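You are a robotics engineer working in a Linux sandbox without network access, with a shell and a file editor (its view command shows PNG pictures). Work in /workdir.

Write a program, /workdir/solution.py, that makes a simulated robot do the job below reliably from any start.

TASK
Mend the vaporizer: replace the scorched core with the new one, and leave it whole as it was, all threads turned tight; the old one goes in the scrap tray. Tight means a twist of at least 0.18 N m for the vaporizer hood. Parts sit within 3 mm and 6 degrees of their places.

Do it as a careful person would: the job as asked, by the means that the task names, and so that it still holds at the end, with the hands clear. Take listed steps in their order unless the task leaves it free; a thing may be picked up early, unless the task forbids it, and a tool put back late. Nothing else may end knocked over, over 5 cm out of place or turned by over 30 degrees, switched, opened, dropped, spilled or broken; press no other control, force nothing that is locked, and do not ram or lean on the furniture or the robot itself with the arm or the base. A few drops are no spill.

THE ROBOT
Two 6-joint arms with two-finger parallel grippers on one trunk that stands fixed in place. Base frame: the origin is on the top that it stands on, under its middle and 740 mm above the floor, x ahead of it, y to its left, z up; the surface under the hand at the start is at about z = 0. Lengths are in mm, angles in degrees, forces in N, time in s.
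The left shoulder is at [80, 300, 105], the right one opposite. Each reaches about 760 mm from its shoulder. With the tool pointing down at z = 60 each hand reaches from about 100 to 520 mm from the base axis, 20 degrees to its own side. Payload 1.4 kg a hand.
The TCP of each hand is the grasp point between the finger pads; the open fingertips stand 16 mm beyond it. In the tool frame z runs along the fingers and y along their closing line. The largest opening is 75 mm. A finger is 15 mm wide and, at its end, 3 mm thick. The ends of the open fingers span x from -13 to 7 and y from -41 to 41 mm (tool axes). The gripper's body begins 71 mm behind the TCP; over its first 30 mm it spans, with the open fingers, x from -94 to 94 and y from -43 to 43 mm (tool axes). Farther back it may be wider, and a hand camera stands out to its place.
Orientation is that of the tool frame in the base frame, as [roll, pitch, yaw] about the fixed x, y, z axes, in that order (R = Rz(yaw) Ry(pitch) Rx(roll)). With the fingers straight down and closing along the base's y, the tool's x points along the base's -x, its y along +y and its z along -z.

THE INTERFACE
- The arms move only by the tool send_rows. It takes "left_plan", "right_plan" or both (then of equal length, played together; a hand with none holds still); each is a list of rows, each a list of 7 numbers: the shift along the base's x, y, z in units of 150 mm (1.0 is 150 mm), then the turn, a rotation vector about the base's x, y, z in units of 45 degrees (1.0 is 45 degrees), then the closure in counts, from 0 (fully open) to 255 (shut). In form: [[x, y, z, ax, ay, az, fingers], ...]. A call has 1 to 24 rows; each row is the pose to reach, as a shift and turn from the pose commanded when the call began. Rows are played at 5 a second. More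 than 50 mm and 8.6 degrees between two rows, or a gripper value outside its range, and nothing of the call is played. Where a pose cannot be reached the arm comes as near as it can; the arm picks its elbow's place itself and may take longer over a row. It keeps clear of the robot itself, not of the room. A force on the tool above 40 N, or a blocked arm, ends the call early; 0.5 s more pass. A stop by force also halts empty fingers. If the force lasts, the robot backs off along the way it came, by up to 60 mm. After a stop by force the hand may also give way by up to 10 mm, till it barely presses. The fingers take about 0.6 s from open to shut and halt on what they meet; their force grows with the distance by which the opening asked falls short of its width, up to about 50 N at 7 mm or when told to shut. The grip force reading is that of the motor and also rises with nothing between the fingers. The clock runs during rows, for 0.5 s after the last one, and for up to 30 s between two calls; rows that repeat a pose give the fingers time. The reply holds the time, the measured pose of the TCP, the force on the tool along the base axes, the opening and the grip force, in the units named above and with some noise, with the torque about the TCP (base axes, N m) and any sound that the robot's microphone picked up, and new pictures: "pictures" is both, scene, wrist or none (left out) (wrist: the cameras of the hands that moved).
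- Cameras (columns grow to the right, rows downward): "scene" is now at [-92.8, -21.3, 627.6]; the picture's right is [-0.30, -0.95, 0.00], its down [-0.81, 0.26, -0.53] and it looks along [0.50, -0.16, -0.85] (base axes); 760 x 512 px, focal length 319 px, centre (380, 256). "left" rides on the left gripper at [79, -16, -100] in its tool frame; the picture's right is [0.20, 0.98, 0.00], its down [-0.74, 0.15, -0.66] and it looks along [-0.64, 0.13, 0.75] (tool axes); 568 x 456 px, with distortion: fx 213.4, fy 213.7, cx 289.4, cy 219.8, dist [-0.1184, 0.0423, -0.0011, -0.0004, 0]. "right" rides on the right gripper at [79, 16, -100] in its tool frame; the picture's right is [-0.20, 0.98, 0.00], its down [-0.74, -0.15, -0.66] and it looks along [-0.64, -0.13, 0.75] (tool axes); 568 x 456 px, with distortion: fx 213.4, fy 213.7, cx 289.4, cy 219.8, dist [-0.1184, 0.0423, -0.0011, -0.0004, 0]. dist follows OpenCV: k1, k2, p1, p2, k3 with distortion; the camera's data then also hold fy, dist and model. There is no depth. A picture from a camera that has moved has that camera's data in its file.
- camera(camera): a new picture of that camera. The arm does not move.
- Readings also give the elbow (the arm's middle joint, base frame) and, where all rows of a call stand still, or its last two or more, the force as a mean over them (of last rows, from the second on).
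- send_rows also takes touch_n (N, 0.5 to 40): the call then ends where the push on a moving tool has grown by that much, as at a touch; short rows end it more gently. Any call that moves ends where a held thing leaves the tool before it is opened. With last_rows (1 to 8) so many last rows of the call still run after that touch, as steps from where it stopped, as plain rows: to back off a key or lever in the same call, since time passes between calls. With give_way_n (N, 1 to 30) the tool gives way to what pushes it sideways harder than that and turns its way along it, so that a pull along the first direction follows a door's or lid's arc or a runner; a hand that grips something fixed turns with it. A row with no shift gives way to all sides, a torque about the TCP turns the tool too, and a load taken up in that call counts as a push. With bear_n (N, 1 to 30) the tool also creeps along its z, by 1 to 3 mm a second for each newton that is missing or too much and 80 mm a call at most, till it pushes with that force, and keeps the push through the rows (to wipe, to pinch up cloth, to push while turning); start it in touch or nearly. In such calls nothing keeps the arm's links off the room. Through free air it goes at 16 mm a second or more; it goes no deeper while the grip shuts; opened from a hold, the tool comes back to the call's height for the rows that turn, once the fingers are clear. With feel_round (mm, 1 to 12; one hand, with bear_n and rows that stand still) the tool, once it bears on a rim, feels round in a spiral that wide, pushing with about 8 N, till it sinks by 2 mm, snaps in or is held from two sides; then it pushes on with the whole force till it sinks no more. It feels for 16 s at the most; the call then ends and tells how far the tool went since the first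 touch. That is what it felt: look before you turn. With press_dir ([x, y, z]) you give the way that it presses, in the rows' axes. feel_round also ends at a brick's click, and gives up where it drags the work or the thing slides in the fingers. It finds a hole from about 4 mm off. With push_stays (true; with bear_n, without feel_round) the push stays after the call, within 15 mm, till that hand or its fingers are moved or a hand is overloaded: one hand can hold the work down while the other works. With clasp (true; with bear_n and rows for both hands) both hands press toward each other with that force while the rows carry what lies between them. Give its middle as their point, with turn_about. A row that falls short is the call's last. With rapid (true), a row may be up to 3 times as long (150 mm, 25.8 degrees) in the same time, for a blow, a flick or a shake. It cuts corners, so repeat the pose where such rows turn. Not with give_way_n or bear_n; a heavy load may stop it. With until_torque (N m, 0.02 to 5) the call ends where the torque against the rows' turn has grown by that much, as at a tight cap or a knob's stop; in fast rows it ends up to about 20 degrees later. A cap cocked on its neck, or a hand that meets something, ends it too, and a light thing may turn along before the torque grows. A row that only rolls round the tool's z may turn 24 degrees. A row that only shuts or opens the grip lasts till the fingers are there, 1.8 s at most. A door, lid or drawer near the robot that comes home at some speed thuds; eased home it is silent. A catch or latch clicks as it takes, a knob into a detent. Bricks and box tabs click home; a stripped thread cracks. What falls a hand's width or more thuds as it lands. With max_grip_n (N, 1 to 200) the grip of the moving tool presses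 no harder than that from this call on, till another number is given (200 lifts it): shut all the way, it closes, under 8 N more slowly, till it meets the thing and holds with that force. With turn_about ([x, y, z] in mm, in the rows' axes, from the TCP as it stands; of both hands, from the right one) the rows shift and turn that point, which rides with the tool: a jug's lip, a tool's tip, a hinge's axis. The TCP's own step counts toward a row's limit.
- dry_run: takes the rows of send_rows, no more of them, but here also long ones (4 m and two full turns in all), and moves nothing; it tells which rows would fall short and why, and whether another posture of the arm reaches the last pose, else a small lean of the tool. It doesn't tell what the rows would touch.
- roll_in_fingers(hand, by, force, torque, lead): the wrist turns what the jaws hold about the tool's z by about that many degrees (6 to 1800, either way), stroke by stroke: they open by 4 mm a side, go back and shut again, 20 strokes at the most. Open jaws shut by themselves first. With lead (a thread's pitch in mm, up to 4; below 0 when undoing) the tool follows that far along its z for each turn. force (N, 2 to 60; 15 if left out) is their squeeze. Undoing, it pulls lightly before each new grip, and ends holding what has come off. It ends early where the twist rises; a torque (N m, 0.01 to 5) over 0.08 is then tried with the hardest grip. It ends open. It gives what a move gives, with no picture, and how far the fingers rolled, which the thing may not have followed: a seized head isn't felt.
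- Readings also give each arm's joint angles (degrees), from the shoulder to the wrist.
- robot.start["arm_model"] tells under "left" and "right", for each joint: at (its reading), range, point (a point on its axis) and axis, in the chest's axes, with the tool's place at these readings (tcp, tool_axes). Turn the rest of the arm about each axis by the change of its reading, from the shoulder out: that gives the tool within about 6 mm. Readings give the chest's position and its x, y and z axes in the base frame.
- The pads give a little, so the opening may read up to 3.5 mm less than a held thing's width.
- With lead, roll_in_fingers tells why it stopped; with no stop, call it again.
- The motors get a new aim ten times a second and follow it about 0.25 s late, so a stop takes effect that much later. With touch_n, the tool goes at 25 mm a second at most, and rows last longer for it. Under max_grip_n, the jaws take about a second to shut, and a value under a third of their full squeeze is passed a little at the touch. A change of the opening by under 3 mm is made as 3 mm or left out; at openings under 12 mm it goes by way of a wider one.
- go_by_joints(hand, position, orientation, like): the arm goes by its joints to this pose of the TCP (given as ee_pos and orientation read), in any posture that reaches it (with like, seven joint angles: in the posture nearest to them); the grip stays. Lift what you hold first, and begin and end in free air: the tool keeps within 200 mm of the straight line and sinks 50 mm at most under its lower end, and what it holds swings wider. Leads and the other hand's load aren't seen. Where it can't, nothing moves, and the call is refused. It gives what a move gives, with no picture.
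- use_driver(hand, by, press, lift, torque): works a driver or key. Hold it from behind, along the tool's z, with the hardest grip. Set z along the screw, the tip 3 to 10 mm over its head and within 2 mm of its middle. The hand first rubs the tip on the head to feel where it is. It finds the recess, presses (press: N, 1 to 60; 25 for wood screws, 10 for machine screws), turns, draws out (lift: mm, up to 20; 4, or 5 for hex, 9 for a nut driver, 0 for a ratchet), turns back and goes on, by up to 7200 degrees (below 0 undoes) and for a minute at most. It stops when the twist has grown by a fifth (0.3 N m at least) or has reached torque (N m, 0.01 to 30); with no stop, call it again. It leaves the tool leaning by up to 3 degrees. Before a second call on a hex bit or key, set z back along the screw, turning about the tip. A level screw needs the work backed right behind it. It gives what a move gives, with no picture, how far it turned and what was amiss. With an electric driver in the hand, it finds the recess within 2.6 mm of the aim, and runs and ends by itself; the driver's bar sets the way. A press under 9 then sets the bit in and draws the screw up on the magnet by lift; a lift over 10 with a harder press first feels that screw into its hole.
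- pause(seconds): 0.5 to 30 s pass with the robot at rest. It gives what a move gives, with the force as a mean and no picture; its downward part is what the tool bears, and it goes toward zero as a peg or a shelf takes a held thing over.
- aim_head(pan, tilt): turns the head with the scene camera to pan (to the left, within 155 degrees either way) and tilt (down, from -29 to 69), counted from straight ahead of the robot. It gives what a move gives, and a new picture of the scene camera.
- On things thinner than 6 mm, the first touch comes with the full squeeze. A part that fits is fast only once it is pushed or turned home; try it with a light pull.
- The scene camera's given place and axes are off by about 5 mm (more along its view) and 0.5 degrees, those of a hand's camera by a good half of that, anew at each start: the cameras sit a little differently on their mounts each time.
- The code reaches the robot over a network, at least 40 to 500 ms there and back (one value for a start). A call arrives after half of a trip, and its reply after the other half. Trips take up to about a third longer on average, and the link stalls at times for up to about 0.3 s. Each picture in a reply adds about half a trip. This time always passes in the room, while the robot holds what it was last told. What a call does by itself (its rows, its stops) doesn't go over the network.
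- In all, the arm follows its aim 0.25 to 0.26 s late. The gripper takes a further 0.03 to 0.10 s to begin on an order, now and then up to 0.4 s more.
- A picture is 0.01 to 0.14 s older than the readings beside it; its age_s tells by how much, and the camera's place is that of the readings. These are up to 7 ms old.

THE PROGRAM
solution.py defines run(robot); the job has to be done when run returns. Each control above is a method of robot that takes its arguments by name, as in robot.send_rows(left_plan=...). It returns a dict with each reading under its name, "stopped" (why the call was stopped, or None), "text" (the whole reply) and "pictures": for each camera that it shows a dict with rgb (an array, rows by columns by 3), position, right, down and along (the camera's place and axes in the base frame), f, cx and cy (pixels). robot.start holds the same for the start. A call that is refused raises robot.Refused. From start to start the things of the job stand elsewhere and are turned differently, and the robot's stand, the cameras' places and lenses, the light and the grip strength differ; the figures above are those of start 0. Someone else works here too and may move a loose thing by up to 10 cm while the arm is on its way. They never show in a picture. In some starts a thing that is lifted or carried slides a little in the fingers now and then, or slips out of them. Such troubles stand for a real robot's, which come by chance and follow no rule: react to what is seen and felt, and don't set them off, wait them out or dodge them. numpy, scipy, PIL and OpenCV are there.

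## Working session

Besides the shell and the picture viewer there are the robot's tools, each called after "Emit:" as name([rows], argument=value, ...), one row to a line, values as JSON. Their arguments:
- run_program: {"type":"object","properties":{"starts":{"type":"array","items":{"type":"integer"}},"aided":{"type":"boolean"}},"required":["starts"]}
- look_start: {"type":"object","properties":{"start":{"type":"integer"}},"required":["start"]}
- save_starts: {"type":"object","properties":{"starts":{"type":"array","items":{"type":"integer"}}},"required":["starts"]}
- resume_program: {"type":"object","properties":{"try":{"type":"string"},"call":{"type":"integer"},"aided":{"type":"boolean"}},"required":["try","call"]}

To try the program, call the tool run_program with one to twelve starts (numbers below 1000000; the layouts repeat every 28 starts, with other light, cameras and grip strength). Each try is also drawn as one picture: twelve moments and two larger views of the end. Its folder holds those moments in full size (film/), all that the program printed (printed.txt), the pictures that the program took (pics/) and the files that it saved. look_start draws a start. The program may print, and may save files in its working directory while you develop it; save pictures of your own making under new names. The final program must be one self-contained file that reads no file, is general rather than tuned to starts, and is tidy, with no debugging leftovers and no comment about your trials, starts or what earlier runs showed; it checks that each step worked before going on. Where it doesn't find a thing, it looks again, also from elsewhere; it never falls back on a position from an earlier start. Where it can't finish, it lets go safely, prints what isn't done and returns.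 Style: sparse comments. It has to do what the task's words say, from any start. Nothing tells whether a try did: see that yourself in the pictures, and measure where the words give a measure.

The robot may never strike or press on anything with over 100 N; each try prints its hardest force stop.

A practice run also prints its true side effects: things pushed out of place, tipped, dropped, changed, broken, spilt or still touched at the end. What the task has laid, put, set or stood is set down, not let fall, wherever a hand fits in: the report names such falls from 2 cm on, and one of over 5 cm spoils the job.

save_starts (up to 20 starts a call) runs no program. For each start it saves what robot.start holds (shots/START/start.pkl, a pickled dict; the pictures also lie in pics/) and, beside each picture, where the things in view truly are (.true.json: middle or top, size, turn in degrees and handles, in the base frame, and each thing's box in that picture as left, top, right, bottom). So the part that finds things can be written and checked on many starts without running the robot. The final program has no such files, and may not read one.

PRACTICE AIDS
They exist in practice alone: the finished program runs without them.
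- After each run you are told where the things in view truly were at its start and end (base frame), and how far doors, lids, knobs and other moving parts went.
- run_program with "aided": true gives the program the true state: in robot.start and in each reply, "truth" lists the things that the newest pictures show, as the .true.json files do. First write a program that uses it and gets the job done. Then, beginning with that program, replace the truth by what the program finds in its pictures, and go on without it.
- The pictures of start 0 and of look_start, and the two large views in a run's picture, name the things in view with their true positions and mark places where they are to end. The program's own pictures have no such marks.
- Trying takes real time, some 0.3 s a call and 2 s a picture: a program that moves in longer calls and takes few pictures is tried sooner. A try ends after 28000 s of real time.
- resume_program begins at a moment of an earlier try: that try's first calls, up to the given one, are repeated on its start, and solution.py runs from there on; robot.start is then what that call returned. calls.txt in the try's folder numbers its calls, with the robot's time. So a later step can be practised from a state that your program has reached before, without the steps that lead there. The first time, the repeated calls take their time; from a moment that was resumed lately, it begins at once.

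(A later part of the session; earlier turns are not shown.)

```bash
cd /workdir; ls runs/003_start0; head -c 9000 runs/003_start0/printed.txt; head -5 runs/003_start0/calls.txt | cut -c1-300
```

```text
calls.txt
film
film.png
log.pkl
pics
printed.txt
solution.py
[ 397. -295.  260.] [  -1.8   -0.2 -112.2] [ 0.4  1.4 -0. ] [0.5, 26.2, 0.0, 67.3, 87.9, 89.6, 0.5] [-4.3, -0.3, -1.5] [0.04, -0.05, -0.01] None 1.1 1.3
time: 1.1
left_ee_pos: [397.0, 295.4, 115.1]
left_orientation: [-179.6, -0.8, -180.0]
left_ft_force: [-0.4, -1.0, 0.9]
left_torque: [0.01, -0.02, 0.0]
left_width: 75.0
left_finger_force: 0.0
left_joint angles: [0.5, 25.3, 0.0, 76.1, 79.5, 89.6, 0.5]
left_elbow: [193.0, 299.1, 344.0]
right_ee_pos: [395.2, -295.2, 147.8]
right_orientation: [179.6, -1.4, -180.0]
right_ft_force: [-4.3, -0.3, -1.5]
right_torque: [0.04, -0.05, -0.01]
right_width: 75.0
right_finger_force: 0.0
right_joint angles: [0.5, 26.2, 0.0, 67.3, 87.9, 89.6, 0.5]
right_elbow: [197.0, -298.6, 341.9]
right hand out of reach, approached as far as the arm can: row 2 (row 2: joint 4 at its end (1 is at the shoulder); short by 27.0 mm and 0.0 degrees)
right joints allow a turn about the tool's z of: [120.0, -120.0]
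chest position: [0.0, 0.1, 104.9]
chest axes: [[1.0, 0.0, 0.0], [0.0, 1.0, 0.0], [0.0, 0.0, 1.0]]
head pan, tilt: [-17.6, 58.2]
['stopped', 'text', 'time', 'left_ee_pos', 'left_orientation', 'left_ft_force', 'left_torque', 'left_width', 'left_finger_force', 'left_joint angles', 'left_elbow', 'right_ee_pos', 'right_orientation', 'right_ft_force', 'right_torque', 'right_width', 'right_finger_force', 'right_joint angles', 'right_elbow', 'right hand out of reach, approached as far as the arm can', "right joints allow a turn about the tool's z of", 'chest position', 'chest axes', 'head pan, tilt', 'truth', 'pictures']
[ 279. -105.  260.] [  35.8  -38.1 -100. ] [-8.1 -7.7 -1.1] [38.0, 14.9, 0.0, 80.3, 83.8, 101.1, -1.1] [9.7, -9.0, 7.4] [0.13, 0.2, -0.17] None 3.7 5.1
[ 279. -105.  240.] [ 15.3 -55.7 -85.5] [-10.3  -5.4   1.3] [33.0, 9.4, 0.0, 87.5, 84.0, 101.6, 31.8] [6.8, -14.2, 17.3] [0.66, 0.09, -0.15] None 5.9 9.8
[ 279. -105.  240.] [ -9.7 -51.  -90.1] [-9.2 -0.9  0.1] [30.7, 2.9, 0.0, 95.3, 85.7, 98.4, 70.9] [-0.7, -12.6, 16.5] [0.35, -0.4, -0.18] None 7.9 14.7
[ 279. -105.  240.] [ 15.7 -55.5 -88.3] [-10.   -5.3  -1.6] [32.5, 9.4, 0.0, 88.2, 83.5, 101.3, 34.1] [5.8, -14.1, 16.2] [0.59, 0.04, -0.22] None 10.0 19.5
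[ 279. -105.  240.] [ 51.  -22.5 -86.8] [ -2.6 -13.2  -3.3] [37.8, 12.3, 0.0, 84.2, 74.8, 100.3, 0.3] [10.7, -7.5, 11.7] [0.34, 0.81, -0.43] None 12.0 25.2
[ 279. -105.  240.] [ 60.2  15.7 -79.3] [  5.5 -16.1  -1.6] [44.7, 10.8, 0.0, 85.5, 68.5, 97.5, -34.7] [11.8, 2.7, 14.7] [-0.18, 1.15, -0.33] None 14.1 29.9
[ 279. -105.  240.] [ 54.2  46.  -72.5] [ 11.2 -15.9   2.2] [50.1, 5.5, 0.0, 92.0, 63.7, 94.6, -72.8] [10.2, 6.6, 11.8] [-0.42, 0.7, 0.01] None 16.1 34.7
[ 279. -105.  240.] [ 62.1  20.1 -74.9] [  6.5 -17.4   1. ] [45.2, 9.9, 0.0, 85.7, 67.3, 97.5, -36.9] [8.5, -2.3, 14.0] [0.15, 0.41, 0.09] None 18.1 39.5
[ 279. -105.  240.] [ 53.1  -3.9 -81.1] [  1.7 -15.   -0.5] [39.3, 11.5, 0.0, 83.7, 72.1, 98.2, -1.1] [7.7, -5.1, 14.7] [0.34, 0.2, -0.11] None 20.2 43.6
[319. -65. 240.] [   0.7   -3.4 -112. ] [-0.9  0.8  0.6] [41.7, 28.7, 0.0, 68.1, 84.4, 90.2, 1.1] [-1.2, -0.9, -1.0] [-0.01, -0.04, 0.05] None 21.6 46.1
[359. -35. 240.] [ -20.8  -18.  -110.4] [-0.3  0.3  0.4] [41.5, 34.5, 0.0, 58.5, 87.3, 90.0, 1.1] [-2.3, -1.9, -1.6] [0.01, -0.04, 0.02] None 22.9 47.3
[ 319. -145.  240.] [  21.3   31.1 -106.8] [11.2 -8.8 -2.7] [32.0, 11.0, 0.0, 89.8, 65.5, 85.5, -4.8] [7.1, 10.5, 1.5] [-0.16, 0.13, -0.5] None 24.7 51.2
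[239. -65. 240.] [  13.9  -38.  -109. ] [-4.3 -7.2 -0.6] [49.0, 8.8, 0.0, 93.6, 76.1, 98.2, 9.5] [8.5, -6.6, -0.4] [0.15, 0.1, -0.14] None 26.6 58.7
[ 279. -105.  240.] [ -21.7  -18.1 -112.2] [-0.7  0.5  0. ] [41.7, 8.8, 0.0, 94.7, 77.4, 90.2, 1.7] [-2.0, -0.4, -0.9] [-0.01, -0.04, -0.03] None 28.0 62.0
[ 279. -105.  200.] [ -19.9  -17.5 -105.1] [-0.1  0.  -0.2] [41.5, 8.9, 0.0, 101.9, 69.4, 90.1, 1.7] [0.1, 0.6, 7.6] [0.19, -0.31, -0.03] None 29.4 64.5
[ 279. -105.  170.] [-16.8 -15.  -77.9] [ 2.2 -2.6 -0.1] [41.5, 6.6, 0.0, 104.6, 65.4, 90.1, 1.6] [-1.8, 0.2, 23.5] [0.05, -0.39, 0.02] None 30.8 68.0
[ 279. -105.  150.] [-16.3 -14.4 -62.6] [ 2.9 -3.4 -0.1] [41.5, 5.9, 0.0, 106.4, 63.2, 90.1, 1.6] [-3.5, 1.1, 32.9] [0.04, -0.67, -0.01] None 32.2 71.8
[ 279. -105.  240.] [ -21.8  -21.3 -114.8] [-0.7  0.7 -0.2] [41.2, 8.4, 0.0, 95.7, 76.9, 90.1, 1.4] [-1.6, -0.6, -2.0] [0.0, -0.02, -0.04] None 33.9 75.2
[ 280.5 -105.   245. ] [ -21.2  -20.6 -113.1] [-0.4  0.3 -0.2] [41.0, 8.5, 0.0, 94.0, 78.1, 90.1, 1.2] [-2.3, -0.9, -0.7] [0.02, -0.02, -0.03] None 35.3 76.1
[ 282. -105.  245.] [ -21.8  -20.  -112.4] [-0.5  0.4 -0.2] [41.0, 8.8, 0.0, 93.4, 78.4, 90.1, 1.2] [-1.2, -0.4, -1.1] [-0.01, -0.04, -0.03] None 36.4 76.9
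[ 283.5 -105.   245. ] [ -21.5  -19.5 -112.6] [-0.5  0.5 -0.3] [40.8, 9.2, 0.0, 93.1, 78.4, 90.1, 1.0] [-1.7, -0.5, -1.5] [-0.02, -0.02, -0.03] None 37.6 77.6
[ 285. -105.  245.] [ -22.1  -19.1 -112.6] [-0.5  0.5 -0.3] [40.8, 9.4, 0.0, 92.9, 78.4, 90.1, 1.0] [-1.8, -0.6, -1.0] [-0.01, -0.01, -0.02] None 38.7 78.3
[ 286.5 -105.   245. ] [ -22.3  -19.3 -112.7] [-0.5  0.4 -0.3] [40.6, 9.6, 0.0, 92.7, 78.4, 90.1, 0.9] [-2.5, -1.3, -2.0] [-0.01, -0.04, 0.0] None 39.8 79.0
[ 288. -105.  245.] [ -22.  -19. -112.] [-0.5  0.4 -0.3] [40.5, 9.9, 0.0, 92.0, 78.6, 90.1, 0.7] [-1.8, 0.1, -1.1] [0.0, -0.05, 0.0] None 41.0 79.9
[ 289.5 -105.   245. ] [ -22.2  -19.5 -112.6] [-0.6  0.6 -0.3] [40.2, 10.1, 0.0, 92.0, 78.6, 90.1, 0.5] [-0.5, -0.8, -0.8] [-0.02, -0.04, -0.02] None 42.1 80.6
[ 291. -105.  245.] [ -22.2  -19.7 -112.8] [-0.6  0.5 -0.2] [40.0, 10.4, 0.0, 91.7, 78.6, 90.1, 0.3] [-2.2, -1.5, -1.0] [-0.03, -0.05, -0.03] None 43.2 81.2
[ 289.5 -105.   245. ] [ -20.7  -19.6 -112.8] [-0.5  0.5 -0.2] [40.0, 10.4, 0.0, 91.7, 78.6, 90.1, 0.3] [-0.7, -0.7, -0.6] [0.0, -0.01, -0.03] None 44.3 81.9
[ 288. -105.  245.] [ -19.5  -19.2 -112.7] [-0.5  0.5 -0.2] [40.1, 10.4, 0.0, 91.7, 78.6, 90.1, 0.3] [0.2, 1.0, 0.1] [-0.01, -0.04, -0.01] None 45.5 82.6
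[ 286.5 -105.   245. ] [ -19.1  -19.1 -113.2] [-0.7  0.6  0. ] [40.3, 10.4, 0.0, 91.9, 78.6, 90.1, 0.3] [1.8, 0.9, 0.9] [0.0, -0.05, 0.0] None 46.6 83.4
[ 285. -105.  245.] [ -17.8  -19.2 -113.2] [-0.7  0.6  0. ] [40.3, 10.4, 0.0, 91.9, 78.6, 90.1, 0.3] [1.4, 1.8, 0.6] [-0.02, -0.04, 0.05] None 47.7 84.2
[ 283.5 -105.   245. ] [ -17.6  -19.7 -113.7] [-0.7  0.7  0. ] [40.4, 10.2, 0.0, 92.3, 78.6, 90.1, 0.4] [1.9, 0.7, 0.2] [-0.06, 0.01, 0.01] None 48.8 84.9
[ 282. -105.  245.] [ -18.8  -20.3 -114.1] [-0.8  0.9  0. ] [40.6, 9.8, 0.0, 92.8, 78.6, 90.1, 0.6] [1.8, 0.8, 1.0] [-0.05, 0.0, -0.01] None 50.0 85.6
[ 280.5 -105.   245. ] [ -18.2  -19.7 -114. ] [-0.8  0.9  0. ] [40.8, 9.7, 0.0, 92.9, 78.6, 90.1, 0.8] [2.7, 2.2, 1.3] [-0.06, 0.02, 0.02] None 51.1 86.3
[ 279. -105.  245.] [ -18.5  -20.5 -114.2] [-0.9  0.9  0. ] [40.9, 9.4, 0.0, 93.3, 78.5, 90.1, 0.9] [1.7, 0.8, 0.1] [-0.03, -0.01, 0.02] None 52.2 87.1
[ 277.5 -105.   245. ] [ -18.6  -20.6 -114.2] [-0.8  0.9  0. ] [41.0, 9.1, 0.0, 93.7, 78.5, 90.1, 1.0] [1.8, 0.8, 0.3] [-0.02, -0.02, 0.0] None 53.3 87.8
[ 276. -105.  245.] [ -17.9  -20.1 -114.1] [-0.8  0.9  0.1] [41.3, 9.0, 0.0, 93.8, 78.5, 90.0, 1.2] [1.3, 1.2, 1.4] [0.01, -0.02, 0.02] None 54.5 88.5
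[ 274.5 -105.   245. ] [ -18.6  -20.4 -113.8] [-0.9  0.9  0.1] [41.5, 8.6, 0.0, 94.2, 78.5, 90.0, 1.4] [1.0, 0.0, 0.2] [-0.08, 0.01, 0.03] None 55.6 89.3
[ 273. -105.  245.] [ -18.5  -20.  -113.7] [-0.8  0.9  0.1] [41.7, 8.3, 0.0, 94.4, 78.5, 90.0, 1.6] [1.5, 0.7, 1.1] [-0.03, -0.03, 0.06] None 56.7 89.9
[ 271.5 -105.   245. ] [ -18.9  -20.  -114.4] [-0.8  0.9  0.1] [41.9, 8.1, 0.0, 94.9, 78.3, 90.0, 1.9] [1.8, 0.2, 0.6] [-0.03, 0.0, 0.02] None 57.9 90.8
[ 270. -105.  245.] [ -18.6  -19.4 -114.3] [-0.9  0.9  0.1] [42.2, 8.0, 0.0, 95.0, 78.3, 90.0, 2.1] [1.7, 0.6, 1.0] [-0.03, -0.04, -0.01] None 59.0 91.5
[ 268.5 -105.   245. ] [ -18.8  -19.8 -113.5] [-0.8  0.9  0.1] [42.4, 7.6, 0.0, 95.3, 78.3, 90.0, 2.3] [1.8, 1.2, 0.7] [-0.03, -0.04, 0.05] None 60.1 92.2
[ 267. -105.  245.] [ -18.5  -19.7 -113.5] [-0.8  0.8  0.1] [42.5, 7.4, 0.0, 95.5, 78.3, 90.0, 2.5] [1.3, 1.3, 0.4] [-0.02, 0.0, 0.04] None 61.2 92.9
[ 268.5 -105.   245. ] [ -19.7  -20.  -113.6] [-0.8  0.8  0. ] [42.4, 7.4, 0.0, 95.5, 78.3, 90.0, 2.4] [-0.3, -1.0, 0.3] [-0.02, -0.03, 0.0] None 62.4 93.6
[ 270. -105.  245.] [ -20.9  -20.6 -113.5] [-0.8  0.9 -0.1] [42.3, 7.4, 0.0, 95.5, 78.3, 90.0, 2.4] [-0.1, 0.6, 0.4] [-0.04, 0.01, -0.02] None 63.5 94.4
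[ 271.5 -105.   245. ] [ -22.2  -20.9 -113.6] [-0.8  0.9 -0.2] [42.2, 7.4, 0.0, 95.5, 78.3, 90.0, 2.4] [-1.3, -0.3, -0.4] [-0.02, -0.03, -0.02] None 64.6 95.1
[ 273. -105.  245.] [ -22.5  -21.1 -113.6] [-0.7  0.7 -0.2] [42.1, 7.4, 0.0, 95.4, 78.2, 90.0, 2.3] [-1.8, -0.3, -0.6] [0.0, 0.02, 0.01] None 65.8 95.8
[ 274.5 -105.   245. ] [ -22.7  -20.  -113.6] [-0.7  0.7 -0.2] [42.0, 7.7, 0.0, 95.1, 78.2, 90.0, 2.2] [-2.0, -0.3, -1.5] [-0.04, -0.02, -0.02] None 66.9 96.5
[ 276. -105.  245.] [ -21.9  -20.  -112.9] [-0.6  0.6 -0.3] [41.7, 7.9, 0.0, 94.6, 78.2, 90.0, 2.0] [-1.8, -1.5, -0.8] [-0.05, -0.03, -0.04] None 68.0 97.2
[ 277.5 -105.   245. ] [ -23.3  -20.  -11 1.1 s send_rows
2 3.7 s send_rows
3 5.9 s send_rows
4 7.9 s send_rows
5 10.0 s send_rows
```

View /workdir/runs/003_start0/film.png

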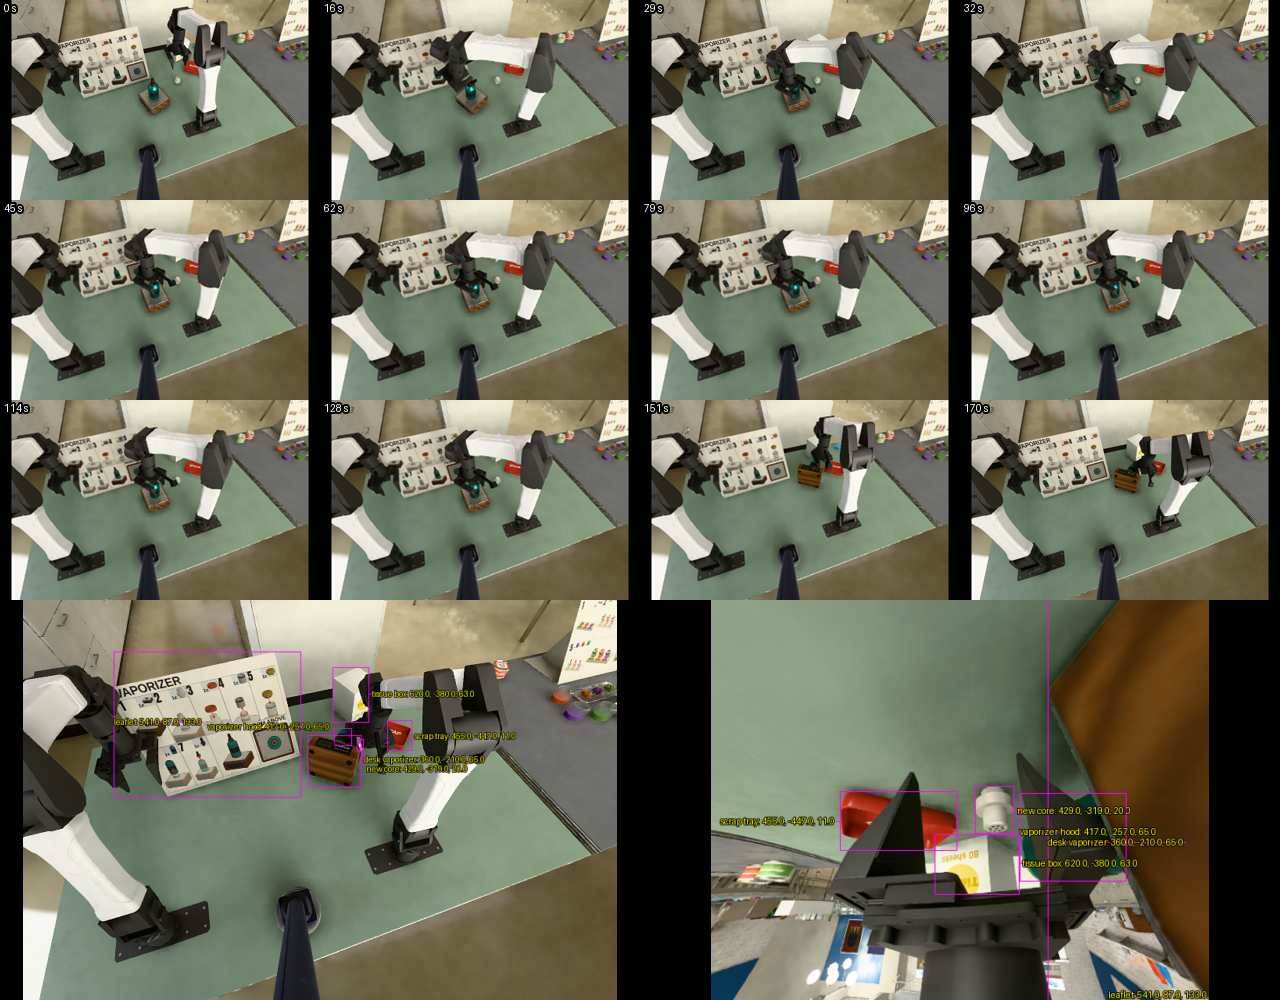

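```bash
cd /workdir
cat > tmp/k0.py <<'EOF'
import numpy as np,pickle
from scipy.spatial.transform import Rotation as Rot
np.set_printoptions(precision=3,suppress=True,linewidth=160)
idx=[0,1,3,4,5,6]
def chain(m,q):
    R=np.eye(3);t=np.zeros(3);P=[];A=[]
    for k,i in enumerate(idx):
        a=np.array(m['axis'][i]);a/=np.linalg.norm(a);p=np.array(m['point'][i])
        P.append(R@p+t);A.append(R@a)
        r=Rot.from_rotvec(a*(q[k]-m['at'][i]),degrees=True).as_matrix()
        t=t+R@(p-r@p);R=R@r
    return np.array(P),np.array(A),R@m['tcp']+t,R@np.array(m['tool_axes']).T
for h in('left','right'):
    o=[]
    for s in range(40):
        d=pickle.load(open(f'shots/{s}/start.pkl','rb'))
        o.append(chain(d['arm_model'][h],[0,0,90,90,90,0]))
    for j in range(4):
        print(h,np.mean([x[j] for x in o],0),'sd',np.std([x[j] for x in o],0).max())
s,L=pickle.load(open('runs/003_start0/log.pkl','rb'))
E=[]
for P,R,r in L:
    q=np.array(r['right_joint angles'])[idx]
    _,_,p,Rm=chain(s['arm_model']['right'],q)
    E.append([*(p+[0,0,105]-r['right_ee_pos']),*Rot.from_matrix(Rm@Rot.from_euler('xyz',r['right_orientation'],degrees=True).as_matrix().T).as_rotvec(degrees=True)])
print(np.mean(E,0),np.std(E,0))
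E=[]
for P,R,r in L:
    if 'right' in r['pictures']:
        c=r['pictures']['right'];Rt=Rot.from_euler('xyz',r['right_orientation'],degrees=True).as_matrix()
        E.append([*(Rt.T@(c['position']-r['right_ee_pos'])),*(Rt.T@c['right']),*(Rt.T@c['down']),*(Rt.T@c['along'])])
np.set_printoptions(precision=4)
print(np.mean(E,0),np.std(E,0))
np.set_printoptions(precision=2)
for s in range(0,12):
  d=pickle.load(open(f'shots/{s}/start.pkl','rb'))
  for h in ('right',):
    c=d['pictures'][h];Rt=Rot.from_euler('xyz',d[h+'_orientation'],degrees=True).as_matrix()
    print(s,Rt.T@(c['position']-d[h+'_ee_pos']),Rt.T@c['right'],Rt.T@c['along'],c['f'],c['fy'],c['cx'],c['cy'],c['dist'],c['rgb'].shape,d['pictures']['scene']['rgb'].shape)
print(set(l[:90] for P,R,r in L for l in r['text'].split('\n') if 'sound' in l or 'heard' in l or 'mic' in l))
print(L[-1][2]['truth'][:3])
EOF
python3 tmp/k0.py
```

```text
left [[ 60.    300.    -40.9  ]
 [ 80.001 299.98   -0.   ]
 [ 79.982 299.983 264.029]
 [324.984 299.976 324.043]
 [364.487 300.    250.037]
 [324.98  300.    214.739]] sd 0.03972210636701802
left [[ 0.  0. -1.]
 [ 0.  1.  0.]
 [ 0.  1. -0.]
 [ 0.  1.  0.]
 [ 1. -0.  0.]
 [-0.  0.  1.]] sd 8.024428557379187e-05
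left [280.976 300.003  83.74 ] sd 0.031385097779797234
left [[-1.  0.  0.]
 [ 0.  1. -0.]
 [-0. -0. -1.]] sd 9.86829572605454e-05
right [[  60.    -300.     -40.9  ]
 [  80.001 -299.973   -0.   ]
 [  79.982 -299.973  264.032]
 [ 324.986 -299.965  324.034]
 [ 364.485 -299.999  250.037]
 [ 324.986 -300.001  214.735]] sd 0.036450468179575125
right [[ 0.  0.  1.]
 [ 0.  1.  0.]
 [ 0.  1.  0.]
 [ 0.  1.  0.]
 [-1.  0. -0.]
 [ 0. -0. -1.]] sd 8.277359186442927e-05
right [ 280.992 -299.996   83.738] sd 0.0333361457988495
right [[-1.  0.  0.]
 [ 0.  1. -0.]
 [-0. -0. -1.]] sd 8.438658550236103e-05
[ 0.04  -0.027 -0.094 -0.002  0.008  0.004] [0.203 0.204 0.193 0.046 0.051 0.052]
[ 78.0304  17.1441 -99.92    -0.2024   0.9793   0.0009  -0.739   -0.1522  -0.6563  -0.6425  -0.1335   0.7546] [0.1766 0.1574 0.1944 0.0005 0.0001 0.0007 0.0005 0.0006 0.0005 0.0005 0.0007 0.0004]
0 [ 78.1   17.1  -99.91] [-0.2   0.98  0.  ] [-0.64 -0.13  0.75] 213.4 213.7 289.4 219.8 [-0.12  0.04 -0.   -0.    0.  ] (456, 568, 3) (512, 760, 3)
1 [ 77.93  17.32 -99.73] [-0.2   0.98  0.  ] [-0.64 -0.13  0.75] 213.4 213.7 289.4 219.8 [-0.12  0.04 -0.   -0.    0.  ] (456, 568, 3) (512, 760, 3)
2 [ 78.13  17.   -99.82] [-0.2   0.98  0.  ] [-0.64 -0.13  0.75] 213.4 213.7 289.4 219.8 [-0.12  0.04 -0.   -0.    0.  ] (456, 568, 3) (512, 760, 3)
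3 [ 78.46  17.13 -99.5 ] [-0.2   0.98 -0.  ] [-0.64 -0.13  0.75] 213.4 213.7 289.4 219.8 [-0.12  0.04 -0.   -0.    0.  ] (456, 568, 3) (512, 760, 3)
4 [ 77.79  17.42 -99.65] [-0.2   0.98 -0.  ] [-0.64 -0.13  0.75] 213.4 213.7 289.4 219.8 [-0.12  0.04 -0.   -0.    0.  ] (456, 568, 3) (512, 760, 3)
5 [  77.55   17.1  -100.09] [-0.2   0.98  0.  ] [-0.64 -0.13  0.75] 213.4 213.7 289.4 219.8 [-0.12  0.04 -0.   -0.    0.  ] (456, 568, 3) (512, 760, 3)
6 [ 78.06  17.03 -99.61] [-0.2   0.98  0.  ] [-0.64 -0.13  0.75] 213.4 213.7 289.4 219.8 [-0.12  0.04 -0.   -0.    0.  ] (456, 568, 3) (512, 760, 3)
7 [  78.02   17.19 -100.11] [-0.2   0.98  0.  ] [-0.64 -0.13  0.75] 213.4 213.7 289.4 219.8 [-0.12  0.04 -0.   -0.    0.  ] (456, 568, 3) (512, 760, 3)
8 [  77.9    17.2  -100.02] [-0.2   0.98 -0.  ] [-0.64 -0.13  0.75] 213.4 213.7 289.4 219.8 [-0.12  0.04 -0.   -0.    0.  ] (456, 568, 3) (512, 760, 3)
9 [ 77.88  17.42 -99.91] [-0.2   0.98  0.  ] [-0.64 -0.13  0.75] 213.4 213.7 289.4 219.8 [-0.12  0.04 -0.   -0.    0.  ] (456, 568, 3) (512, 760, 3)
10 [ 78.05  17.18 -99.84] [-0.2   0.98 -0.  ] [-0.64 -0.13  0.75] 213.4 213.7 289.4 219.8 [-0.12  0.04 -0.   -0.    0.  ] (456, 568, 3) (512, 760, 3)
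11 [  77.96   17.   -100.05] [-0.2   0.98  0.  ] [-0.64 -0.13  0.75] 213.4 213.7 289.4 219.8 [-0.12  0.04 -0.   -0.    0.  ] (456, 568, 3) (512, 760, 3)
{'heard: thud'}
[{'name': 'desk vaporizer', 'centre': [361.0, -210.0, 65.0], 'size': [140.0, 130.0, 76.0], 'yaw': -129.0, 'tilt': 90, 'foot_top_z': [0.0, 130.0]}, {'name': 'new core', 'centre': [429.0, -319.0, 20.0], 'size': [37.0, 37.0, 41.0], 'yaw': 67.0, 'tilt': 0, 'foot_top_z': [0.0, 41.0]}, {'name': 'vaporizer hood', 'centre': [417.0, -257.0, 65.0], 'size': [54.0, 54.0, 96.0], 'yaw': 51.0, 'tilt': 90, 'foot_top_z': [27.0, 103.0]}]
```

```bash
cd /workdir; df -h . | tail -1; mkdir -p dev; cat > dev/kin.py <<'EOF'
import numpy as np
from scipy.spatial.transform import Rotation as Rot

Q_REF = np.array([0., 0, 90, 90, 90, 0])
Q_LO = np.array([-148., -88, 2, -88, 2, -118])
Q_HI = np.array([173., 118, 175, 88, 178, 118])
UP = np.array([0., 0, 1])


def rot(v):
    """Matrix of a rotation vector in degrees."""
    v = np.radians(np.asarray(v, float))
    a = np.sqrt(v @ v)
    if a < 1e-12:
        return np.eye(3)
    x, y, z = v / a
    k = np.array([[0, -z, y], [z, 0, -x], [-y, x, 0]])
    return np.eye(3) + np.sin(a) * k + (1 - np.cos(a)) * k @ k


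def rotvec(m):
    return Rot.from_matrix(m[:3, :3]).as_rotvec(degrees=True)


def pose(p=(0, 0, 0), r=None):
    t = np.eye(4)
    t[:3, 3] = p
    if r is not None:
        t[:3, :3] = r
    return t


def inv(t):
    return pose(-t[:3, :3].T @ t[:3, 3], t[:3, :3].T)


def apply(t, pts):
    return np.asarray(pts, float) @ t[:3, :3].T + t[:3, 3]


def gap(a, b):
    """Shift and turn that lead from pose a to pose b."""
    return np.r_[b[:3, 3] - a[:3, 3], rotvec(b[:3, :3] @ a[:3, :3].T)]


def moved(t, d):
    d = np.r_[d, np.zeros(6 - len(d))]
    return pose(t[:3, 3] + d[:3], rot(d[3:]) @ t[:3, :3])


def hand_pose(p, heading, lean):
    """Tool at p, its fingers leaning from straight down toward the heading."""
    return pose(p, rot([0, 0, heading]) @ rot([0, -lean, 0]) @ np.diag([-1., 1, -1]))


class Chain:
    def __init__(self, side):
        s = 1 if side == 'left' else -1
        y = 300. * s
        self.points = np.array([[60, y, 64.1], [80, y, 105], [80, y, 369], [325, y, 429], [364.5, y, 355], [325, y, 319.7]])
        self.axes = np.array([[0, 0, -s], [0, 1, 0], [0, 1, 0], [0, 1, 0], [s, 0, 0], [0, 0, s]], float)
        self.tool = pose([281, y, 188.74], np.diag([-1., 1, -1]))
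        self.foot = self.points[0, :2]

    def frames(self, q):
        t, out = np.eye(4), []
        for p, a, d in zip(self.points, self.axes, q - Q_REF):
            r = rot(a * d)
            t = t @ pose(p - r @ p, r)
            out.append(t)
        return out

    def fk(self, q):
        return self.frames(q)[-1] @ self.tool

    def jacobian(self, q):
        fr = self.frames(q)
        t = fr[-1] @ self.tool
        a = np.array([f[:3, :3] @ x for f, x in zip(fr, self.axes)])
        p = np.array([apply(f, x) for f, x in zip(fr, self.points)])
        return t, np.vstack([np.radians(np.cross(a, t[:3, 3] - p)).T, a.T])

    def bearing(self, p):
        return np.degrees(np.arctan2(p[1] - self.foot[1], p[0] - self.foot[0]))

    def ik(self, t, q=None):
        if q is None:
            q = np.array([self.bearing(t[:3, 3]) * self.axes[0, 2], 15, 90, 55, 90, 0.])
        for _ in range(40):
            now, j = self.jacobian(q)
            e = gap(now, t)
            if np.abs(e).max() < 0.005:
                return q
            d = np.linalg.solve(j.T @ j + 1e-4 * np.eye(6), j.T @ e)
            q = q + d * min(1, 20 / np.abs(d).max())
        return None

    def slack(self, t, q=None):
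        q = self.ik(t, q)
        return -99. if q is None else min((q - Q_LO).min(), (Q_HI - q).min())
EOF
cat > dev/xarm.py <<'EOF'
import pickle, time
np.set_printoptions(precision=2, suppress=True, linewidth=200)
LOG=[]
class XArm:
    def __init__(self, robot, h):
        self.robot, self.h, self.ch = robot, h, Chain(h)
        self.take(robot.start); self.cmd = self.T.copy(); self.g = 0 if self.w>73 else 255*(1-self.w/75)
    def take(self, r):
        h=self.h; self.r=r
        self.T = pose(r[h+'_ee_pos'], Rot.from_euler('xyz', r[h+'_orientation'], degrees=True).as_matrix())
        self.q = np.array(r[h+'_joint angles'])[[0,1,3,4,5,6]]; self.w=r[h+'_width']; self.ff=r[h+'_finger_force']
        self.F=np.array(r[h+'_ft_force']); self.M=np.array(r[h+'_torque'])
    def rows(self, Ts, g=None, pic=None, tag='', quiet=False, **k):
        if g is not None: self.g=g
        q=self.q
        for T in Ts:
            q=self.ch.ik(T,q)
            assert q is not None and (q>Q_LO+.5).all() and (q<Q_HI-.5).all(), ('unreach',q,T[:3,3])
        for i in range(0,len(Ts),24):
            part=Ts[i:i+24]
            rows=[[float(x) for x in (*(gap(self.cmd,T)/[150,150,150,45,45,45]),self.g)] for T in part]
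            kw={self.h+'_plan':rows}
            if pic and i+24>=len(Ts): kw['pictures']=pic
            r=self.robot.send_rows(**kw,**k); self.take(r); self.cmd=part[-1]
            if r['stopped']:
                print('STOP',r['stopped'])
                if 'measured one' in r['text']: self.cmd=self.T.copy()
            LOG.append(dict(h=self.h,cmd=self.cmd,r=r,tag=tag,g=self.g))
            extra=[l for l in r['text'].split('\n') if not l.startswith(('left_','right_','time','chest','head'))]
            if not quiet or extra: print(len(LOG),tag,self.T[:3,3],'dq',self.q-self.ch.ik(self.cmd,self.q),'F',self.F,'M',self.M,'w',self.w,self.ff,extra or '')
            if r['stopped']: break
        return r
    def line(self,a,b,v=30,w=7):
        d=gap(a,b); n=int(max(1,np.ceil(np.linalg.norm(d[:3])/v),np.ceil(np.linalg.norm(d[3:])/w)))
        return [moved(a,d*i/n) for i in range(1,n+1)]
    def go(self,T,v=30,w=7,hold=1,**k):
        return self.rows(self.line(self.cmd,T,v,w)+[T]*hold,**k)
def thing(r,n):
    for t in r['truth']:
        if t['name']==n: return t
def run(robot):
    try: main(robot)
    finally: pickle.dump((robot.start,LOG),open('log.pkl','wb'))
EOF
cat > dev/x1.py <<'EOF'
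def main(robot):
    a=XArm(robot,'right'); V=np.array(thing(robot.start,'desk vaporizer')['centre']); V[2]=0
    b=a.ch.bearing(V); rng=np.random.default_rng(1)
    a.go(hand_pose([370,-300,150],0,10)); a.go(hand_pose([370,-300,260],0,32))
    u=np.array([np.cos(np.radians(b)),np.sin(np.radians(b)),0]); w=np.cross(UP,u)
    n=0
    while n<26:
        T=hand_pose(V+u*rng.uniform(-70,20)+w*rng.uniform(-70,40)+UP*rng.uniform(228,250),b+rng.uniform(-55,55),rng.uniform(18,38))
        if a.ch.slack(T)<3 or min(a.ch.slack(x) for x in a.line(a.cmd,T))<1: continue
        n+=1; a.go(T,pic='wrist',hold=2,tag='cal')
    T=hand_pose(V-u*30+UP*235,b,25)
    for ax in (1,2,3,5):
        for s in (1,-1):
            d=np.zeros(6); d[ax]=s*8
            a.go(moved(T,d),quiet=True); a.go(T,pic='wrist',hold=2,tag='back')
    a.go(hand_pose([370,-300,260],0,32))
    for hd in (-20,30,-10,20):
        P=V-w*(170+hd/2)+u*(20+hd)
        a.go(hand_pose(P+UP*(110+hd/2),b+70+hd,3),pic='wrist',hold=2,tag='low')
    a.go(hand_pose([370,-300,150],0,10)); a.go(hand_pose([370,-300,300],0,50))
    a.go(hand_pose([300,-130,330],0,70))
    l=XArm(robot,'left')
    l.go(hand_pose([330,300,150],0,10)); l.go(hand_pose([330,300,300],0,50)); l.go(hand_pose([250,80,340],-90,45),pic='both')
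    for g in (0,80,160,255):
        a.go(a.cmd,g=g,hold=3,pic='wrist'); l.go(l.cmd,pic='wrist')
    a.go(hand_pose([260,-130,290],90,40),g=0,pic='both'); l.go(l.cmd,pic='wrist')
EOF
cat dev/kin.py dev/xarm.py dev/x1.py > solution.py
cat > dev/fake.py <<'EOF'
import sys,pickle,json,numpy as np
sys.path.insert(0,'/workdir')
import solution as S
class Fake:
    class Refused(Exception): pass
    def __init__(s,n):
        s.start=pickle.load(open(f'/workdir/shots/{n}/start.pkl','rb')); s.start['truth']=json.load(open(f'/workdir/shots/{n}/pics/000_scene.true.json'))['things']
        s.r=dict(s.start); s.r['text']=''
        s.T={h:S.pose(s.start[h+'_ee_pos'],S.Rot.from_euler('xyz',s.start[h+'_orientation'],degrees=True).as_matrix()) for h in('left','right')}
    def send_rows(s,**k):
        for h in s.T:
            if h+'_plan' in k:
                s.T[h]=T=S.moved(s.T[h],np.array(k[h+'_plan'][-1][:6])*[150,150,150,45,45,45]); q=S.Chain(h).ik(T)
                s.r=dict(s.r); s.r[h+'_ee_pos']=T[:3,3]; s.r[h+'_orientation']=S.Rot.from_matrix(T[:3,:3]).as_euler('xyz',degrees=True); s.r[h+'_joint angles']=np.insert(q,2,0)
        return s.r
for n in sys.argv[1:]: S.main(Fake(int(n)))
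EOF
python3 dev/fake.py 0 5 8 | tail -3
```

```text
/dev/vda        252G  1.6G   80G   2% /
44 back [ 256.59 -124.95  235.  ] dq [0. 0. 0. 0. 0. 0.] F [0.5 0.6 0.3] M [ 0.    0.   -0.02] w 75.0 0.0 ['']
45  [ 370. -300.  260.] dq [0. 0. 0. 0. 0. 0.] F [0.5 0.6 0.3] M [ 0.    0.   -0.02] w 75.0 0.0 ['']
46 low [ 385.4 -224.5  100. ] dq [0. 0. 0. 0. 0. 0.] F [0.5 0.6 0.3] M [ 0.    0.   -0.02] w 75.0 0.0 ['']Traceback (most recent call last):
  File "/workdir/dev/fake.py", line 16, in <module>
    for n in sys.argv[1:]: S.main(Fake(int(n)))
                           ~~~~~~^^^^^^^^^^^^^^
  File "/workdir/solution.py", line 162, in main
    a.go(hand_pose(P+UP*(110+hd/2),b+70+hd,3),pic='wrist',hold=2,tag='low')
    ~~~~^^^^^^^^^^^^^^^^^^^^^^^^^^^^^^^^^^^^^^^^^^^^^^^^^^^^^^^^^^^^^^^^^^^
  File "/workdir/solution.py", line 137, in go
    return self.rows(self.line(self.cmd,T,v,w)+[T]*hold,**k)
           ~~~~~~~~~^^^^^^^^^^^^^^^^^^^^^^^^^^^^^^^^^^^^^^^^
  File "/workdir/solution.py", line 118, in rows
    assert q is not None and (q>Q_LO+.5).all() and (q<Q_HI-.5).all(), ('unreach',q,T[:3,3])
           ^^^^^^^^^^^^^^^^^^^^^^^^^^^^^^^^^^^^^^^^^^^^^^^^^^^^^^^^^
AssertionError: ('unreach', array([  17.65,   22.18,   77.53,   81.97,   87.51, -124.07]), array([ 439.37, -209.92,  125.  ]))
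```

```bash
cd /workdir; python3 - <<'EOF'
s=open('dev/x1.py').read()
i=s.index("    a.go(hand_pose([370,-300,260],0,32))\n    for hd"); j=s.index("    a.go(hand_pose([300,-130,330]")
s=s[:i]+"""    def at(hd,d,z,lean): return hand_pose(V-rot([0,0,hd])@u*d+UP*z,b+hd,lean)
    a.go(at(40,125,225,25))
    for hd,z in ((40,130),(70,110),(20,100),(-30,120),(-60,100),(-20,130),(40,110)):
        a.go(at(hd,135,z,2),pic='wrist',hold=2,tag='low')
    a.go(at(40,125,225,25)); a.go(hand_pose([300,-250,300],0,50))
"""+s[j:]
open('dev/x1.py','w').write(s)
EOF
cat dev/kin.py dev/xarm.py dev/x1.py > solution.py;python3 dev/fake.py 0 8 20 | tail -3
```

```text
42 back [ 256.59 -124.95  235.  ] dq [0. 0. 0. 0. 0. 0.] F [0.5 0.6 0.3] M [ 0.    0.   -0.02] w 75.0 0.0 ['']
43  [ 256.59 -124.95  235.  ] dq [0. 0. 0. 0. 0. 0.] F [0.5 0.6 0.3] M [ 0.    0.   -0.02] w 75.0 0.0 ['']
44 back [ 256.59 -124.95  235.  ] dq [0. 0. 0. 0. 0. 0.] F [0.5 0.6 0.3] M [ 0.    0.   -0.02] w 75.0 0.0 ['']Traceback (most recent call last):
  File "/workdir/dev/fake.py", line 16, in <module>
    for n in sys.argv[1:]: S.main(Fake(int(n)))
                           ~~~~~~^^^^^^^^^^^^^^
  File "/workdir/solution.py", line 160, in main
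    a.go(at(40,125,225,25))
    ~~~~^^^^^^^^^^^^^^^^^^^
  File "/workdir/solution.py", line 137, in go
    return self.rows(self.line(self.cmd,T,v,w)+[T]*hold,**k)
           ~~~~~~~~~^^^^^^^^^^^^^^^^^^^^^^^^^^^^^^^^^^^^^^^^
  File "/workdir/solution.py", line 118, in rows
    assert q is not None and (q>Q_LO+.5).all() and (q<Q_HI-.5).all(), ('unreach',q,T[:3,3])
           ^^^^^^^^^^^^^^^^^^^^^^^^^^^^^^^^^^^^^^^^^^^^^^^^^^^^^^^^^
AssertionError: ('unreach', array([ 11.85, -13.17,  92.26,  91.78,  66.63, -67.94]), array([ 260.92, -228.69,  225.  ]))
```

```bash
cd /workdir; sed -i 's/at(40,125,225,25)/at(25,125,225,35)/g' dev/x1.py; cat dev/kin.py dev/xarm.py dev/x1.py > solution.py; for s in 0 8 20 28; do python3 dev/fake.py $s 2>&1| tail -1; done
cat > tmp/reach.py <<'EOF'
import sys; sys.path.insert(0,'dev')
from kin import *
c=Chain('right')
for hd in (0,45,90):
  print('heading',hd,' r=',list(range(150,520,50)))
  for lean in (0,5,10,15,20,25,30,40):
    o=[]
    for r in range(150,520,50):
        zs=[z for z in range(10,330,10) if c.slack(hand_pose([60+r,-300,z],hd,lean))>0]
        o.append(f'{min(zs):3d}-{max(zs):3d}' if zs else '   -   ')
    print(lean,'\t',' '.join(o))
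EOF
python3 tmp/reach.py
```

```text
AssertionError: ('unreach', array([ 32.22,  -4.14,  62.68,  88.76,  56.68, -40.95]), array([256.15,  96.92, 336.92]))
AssertionError: ('unreach', array([ 32.22,  -4.14,  62.68,  88.76,  56.68, -40.95]), array([256.15,  96.92, 336.92]))
AssertionError: ('unreach', array([ 32.22,  -4.14,  62.68,  88.76,  56.68, -40.95]), array([256.15,  96.92, 336.92]))
AssertionError: ('unreach', array([ 32.22,  -4.14,  62.68,  88.76,  56.68, -40.95]), array([256.15,  96.92, 336.92]))
heading 0  r= [150, 200, 250, 300, 350, 400, 450, 500]
0 	  10-160  10-170  10-170  10-160  10-140  10-110  10- 50    -   
5 	  10-180  10-190  10-190  10-190  10-170  10-140  10- 90    -   
10 	  10-190  10-210  10-210  10-210  10-190  10-170  10-120  10- 40
15 	  10-210  10-230  10-230  10-230  10-220  10-200  10-160  10- 90
20 	  10-220  10-240  10-250  10-250  10-250  10-220  10-190  10-130
25 	  10-240  10-260  10-280  10-280  10-270  10-250  10-220  10-170
30 	  10-260  10-290  10-300  10-300  10-300  10-280  10-250  10-200
40 	  10-310  10-320  10-320  10-320  10-320  10-320  10-300  10-260
heading 45  r= [150, 200, 250, 300, 350, 400, 450, 500]
0 	  10-160  10-170  10-170  10-170  10-150  10-120  10- 60    -   
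5 	  10-170  10-180  10-190  10-180  10-170  10-140  10- 90    -   
10 	  10-180  10-200  10-200  10-200  10-180  10-160  10-120  10- 40
15 	  10-190  10-210  10-220  10-210  10-200  10-180  10-140  10- 80
20 	  10-200  10-220  10-230  10-230  10-220  10-200  10-170  10-110
25 	  10-200  10-230  10-240  10-240  10-240  10-220  10-190  10-130
30 	  10-200  10-240  10-250  10-260  10-250  10-240  10-210  10-160
40 	  10-200  10-250  10-280  10-290  10-290  10-280  10-250  10-210
heading 90  r= [150, 200, 250, 300, 350, 400, 450, 500]
0 	  10-150  10-170  10-170  10-170  10-160  10-140  10-100  10- 30
5 	  10-150  10-170  10-170  10-170  10-160  10-140  10-100  10- 30
10 	  10-150  10-160  10-170  10-170  10-160  10-140  10-100  10- 30
15 	  10-140  10-160  10-170  10-170  10-160  10-130  10-100  10- 30
20 	  10-130  10-150  10-160  10-160  10-150  10-130  10- 90  10- 30
25 	  10-130  10-150  10-160  10-160  10-150  10-130  10- 90  10- 20
30 	  10-110  10-140  10-150  10-150  10-140  10-120  10- 80  10- 20
40 	    -     10-120  10-130  10-130  10-130  10-110  10- 70    -   
```

```bash
cd /workdir; sed -i 's/hand_pose(\[250,80,340\],-90,45)/hand_pose([230,70,320],-80,50)/' dev/x1.py; sed -i 's/hand_pose(\[260,-130,290\],90,40)/hand_pose([260,-130,290],80,50)/' dev/x1.py; cat dev/kin.py dev/xarm.py dev/x1.py > solution.py; for s in 0 8 20 25; do python3 dev/fake.py $s 2>&1| tail -1; done
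```

```text
68  [230.  70. 320.] dq [0. 0. 0. 0. 0. 0.] F [ 0.4 -0.3  0.7] M [0. 0. 0.] w 75.0 0.1 ['']
68  [230.  70. 320.] dq [0. 0. 0. 0. 0. 0.] F [ 0.3 -0.5 -0.2] M [0.   0.02 0.01] w 75.0 0.0 ['']
68  [230.  70. 320.] dq [0. 0. 0. 0. 0. 0.] F [ 0.4  1.2 -0.1] M [0.01 0.   0.02] w 74.9 0.1 ['']
AssertionError: ('unreach', array([ -0.81, -31.16, 104.87,  89.31,  58.92, -59.41]), array([ 209.94, -248.72,  225.  ]))
```

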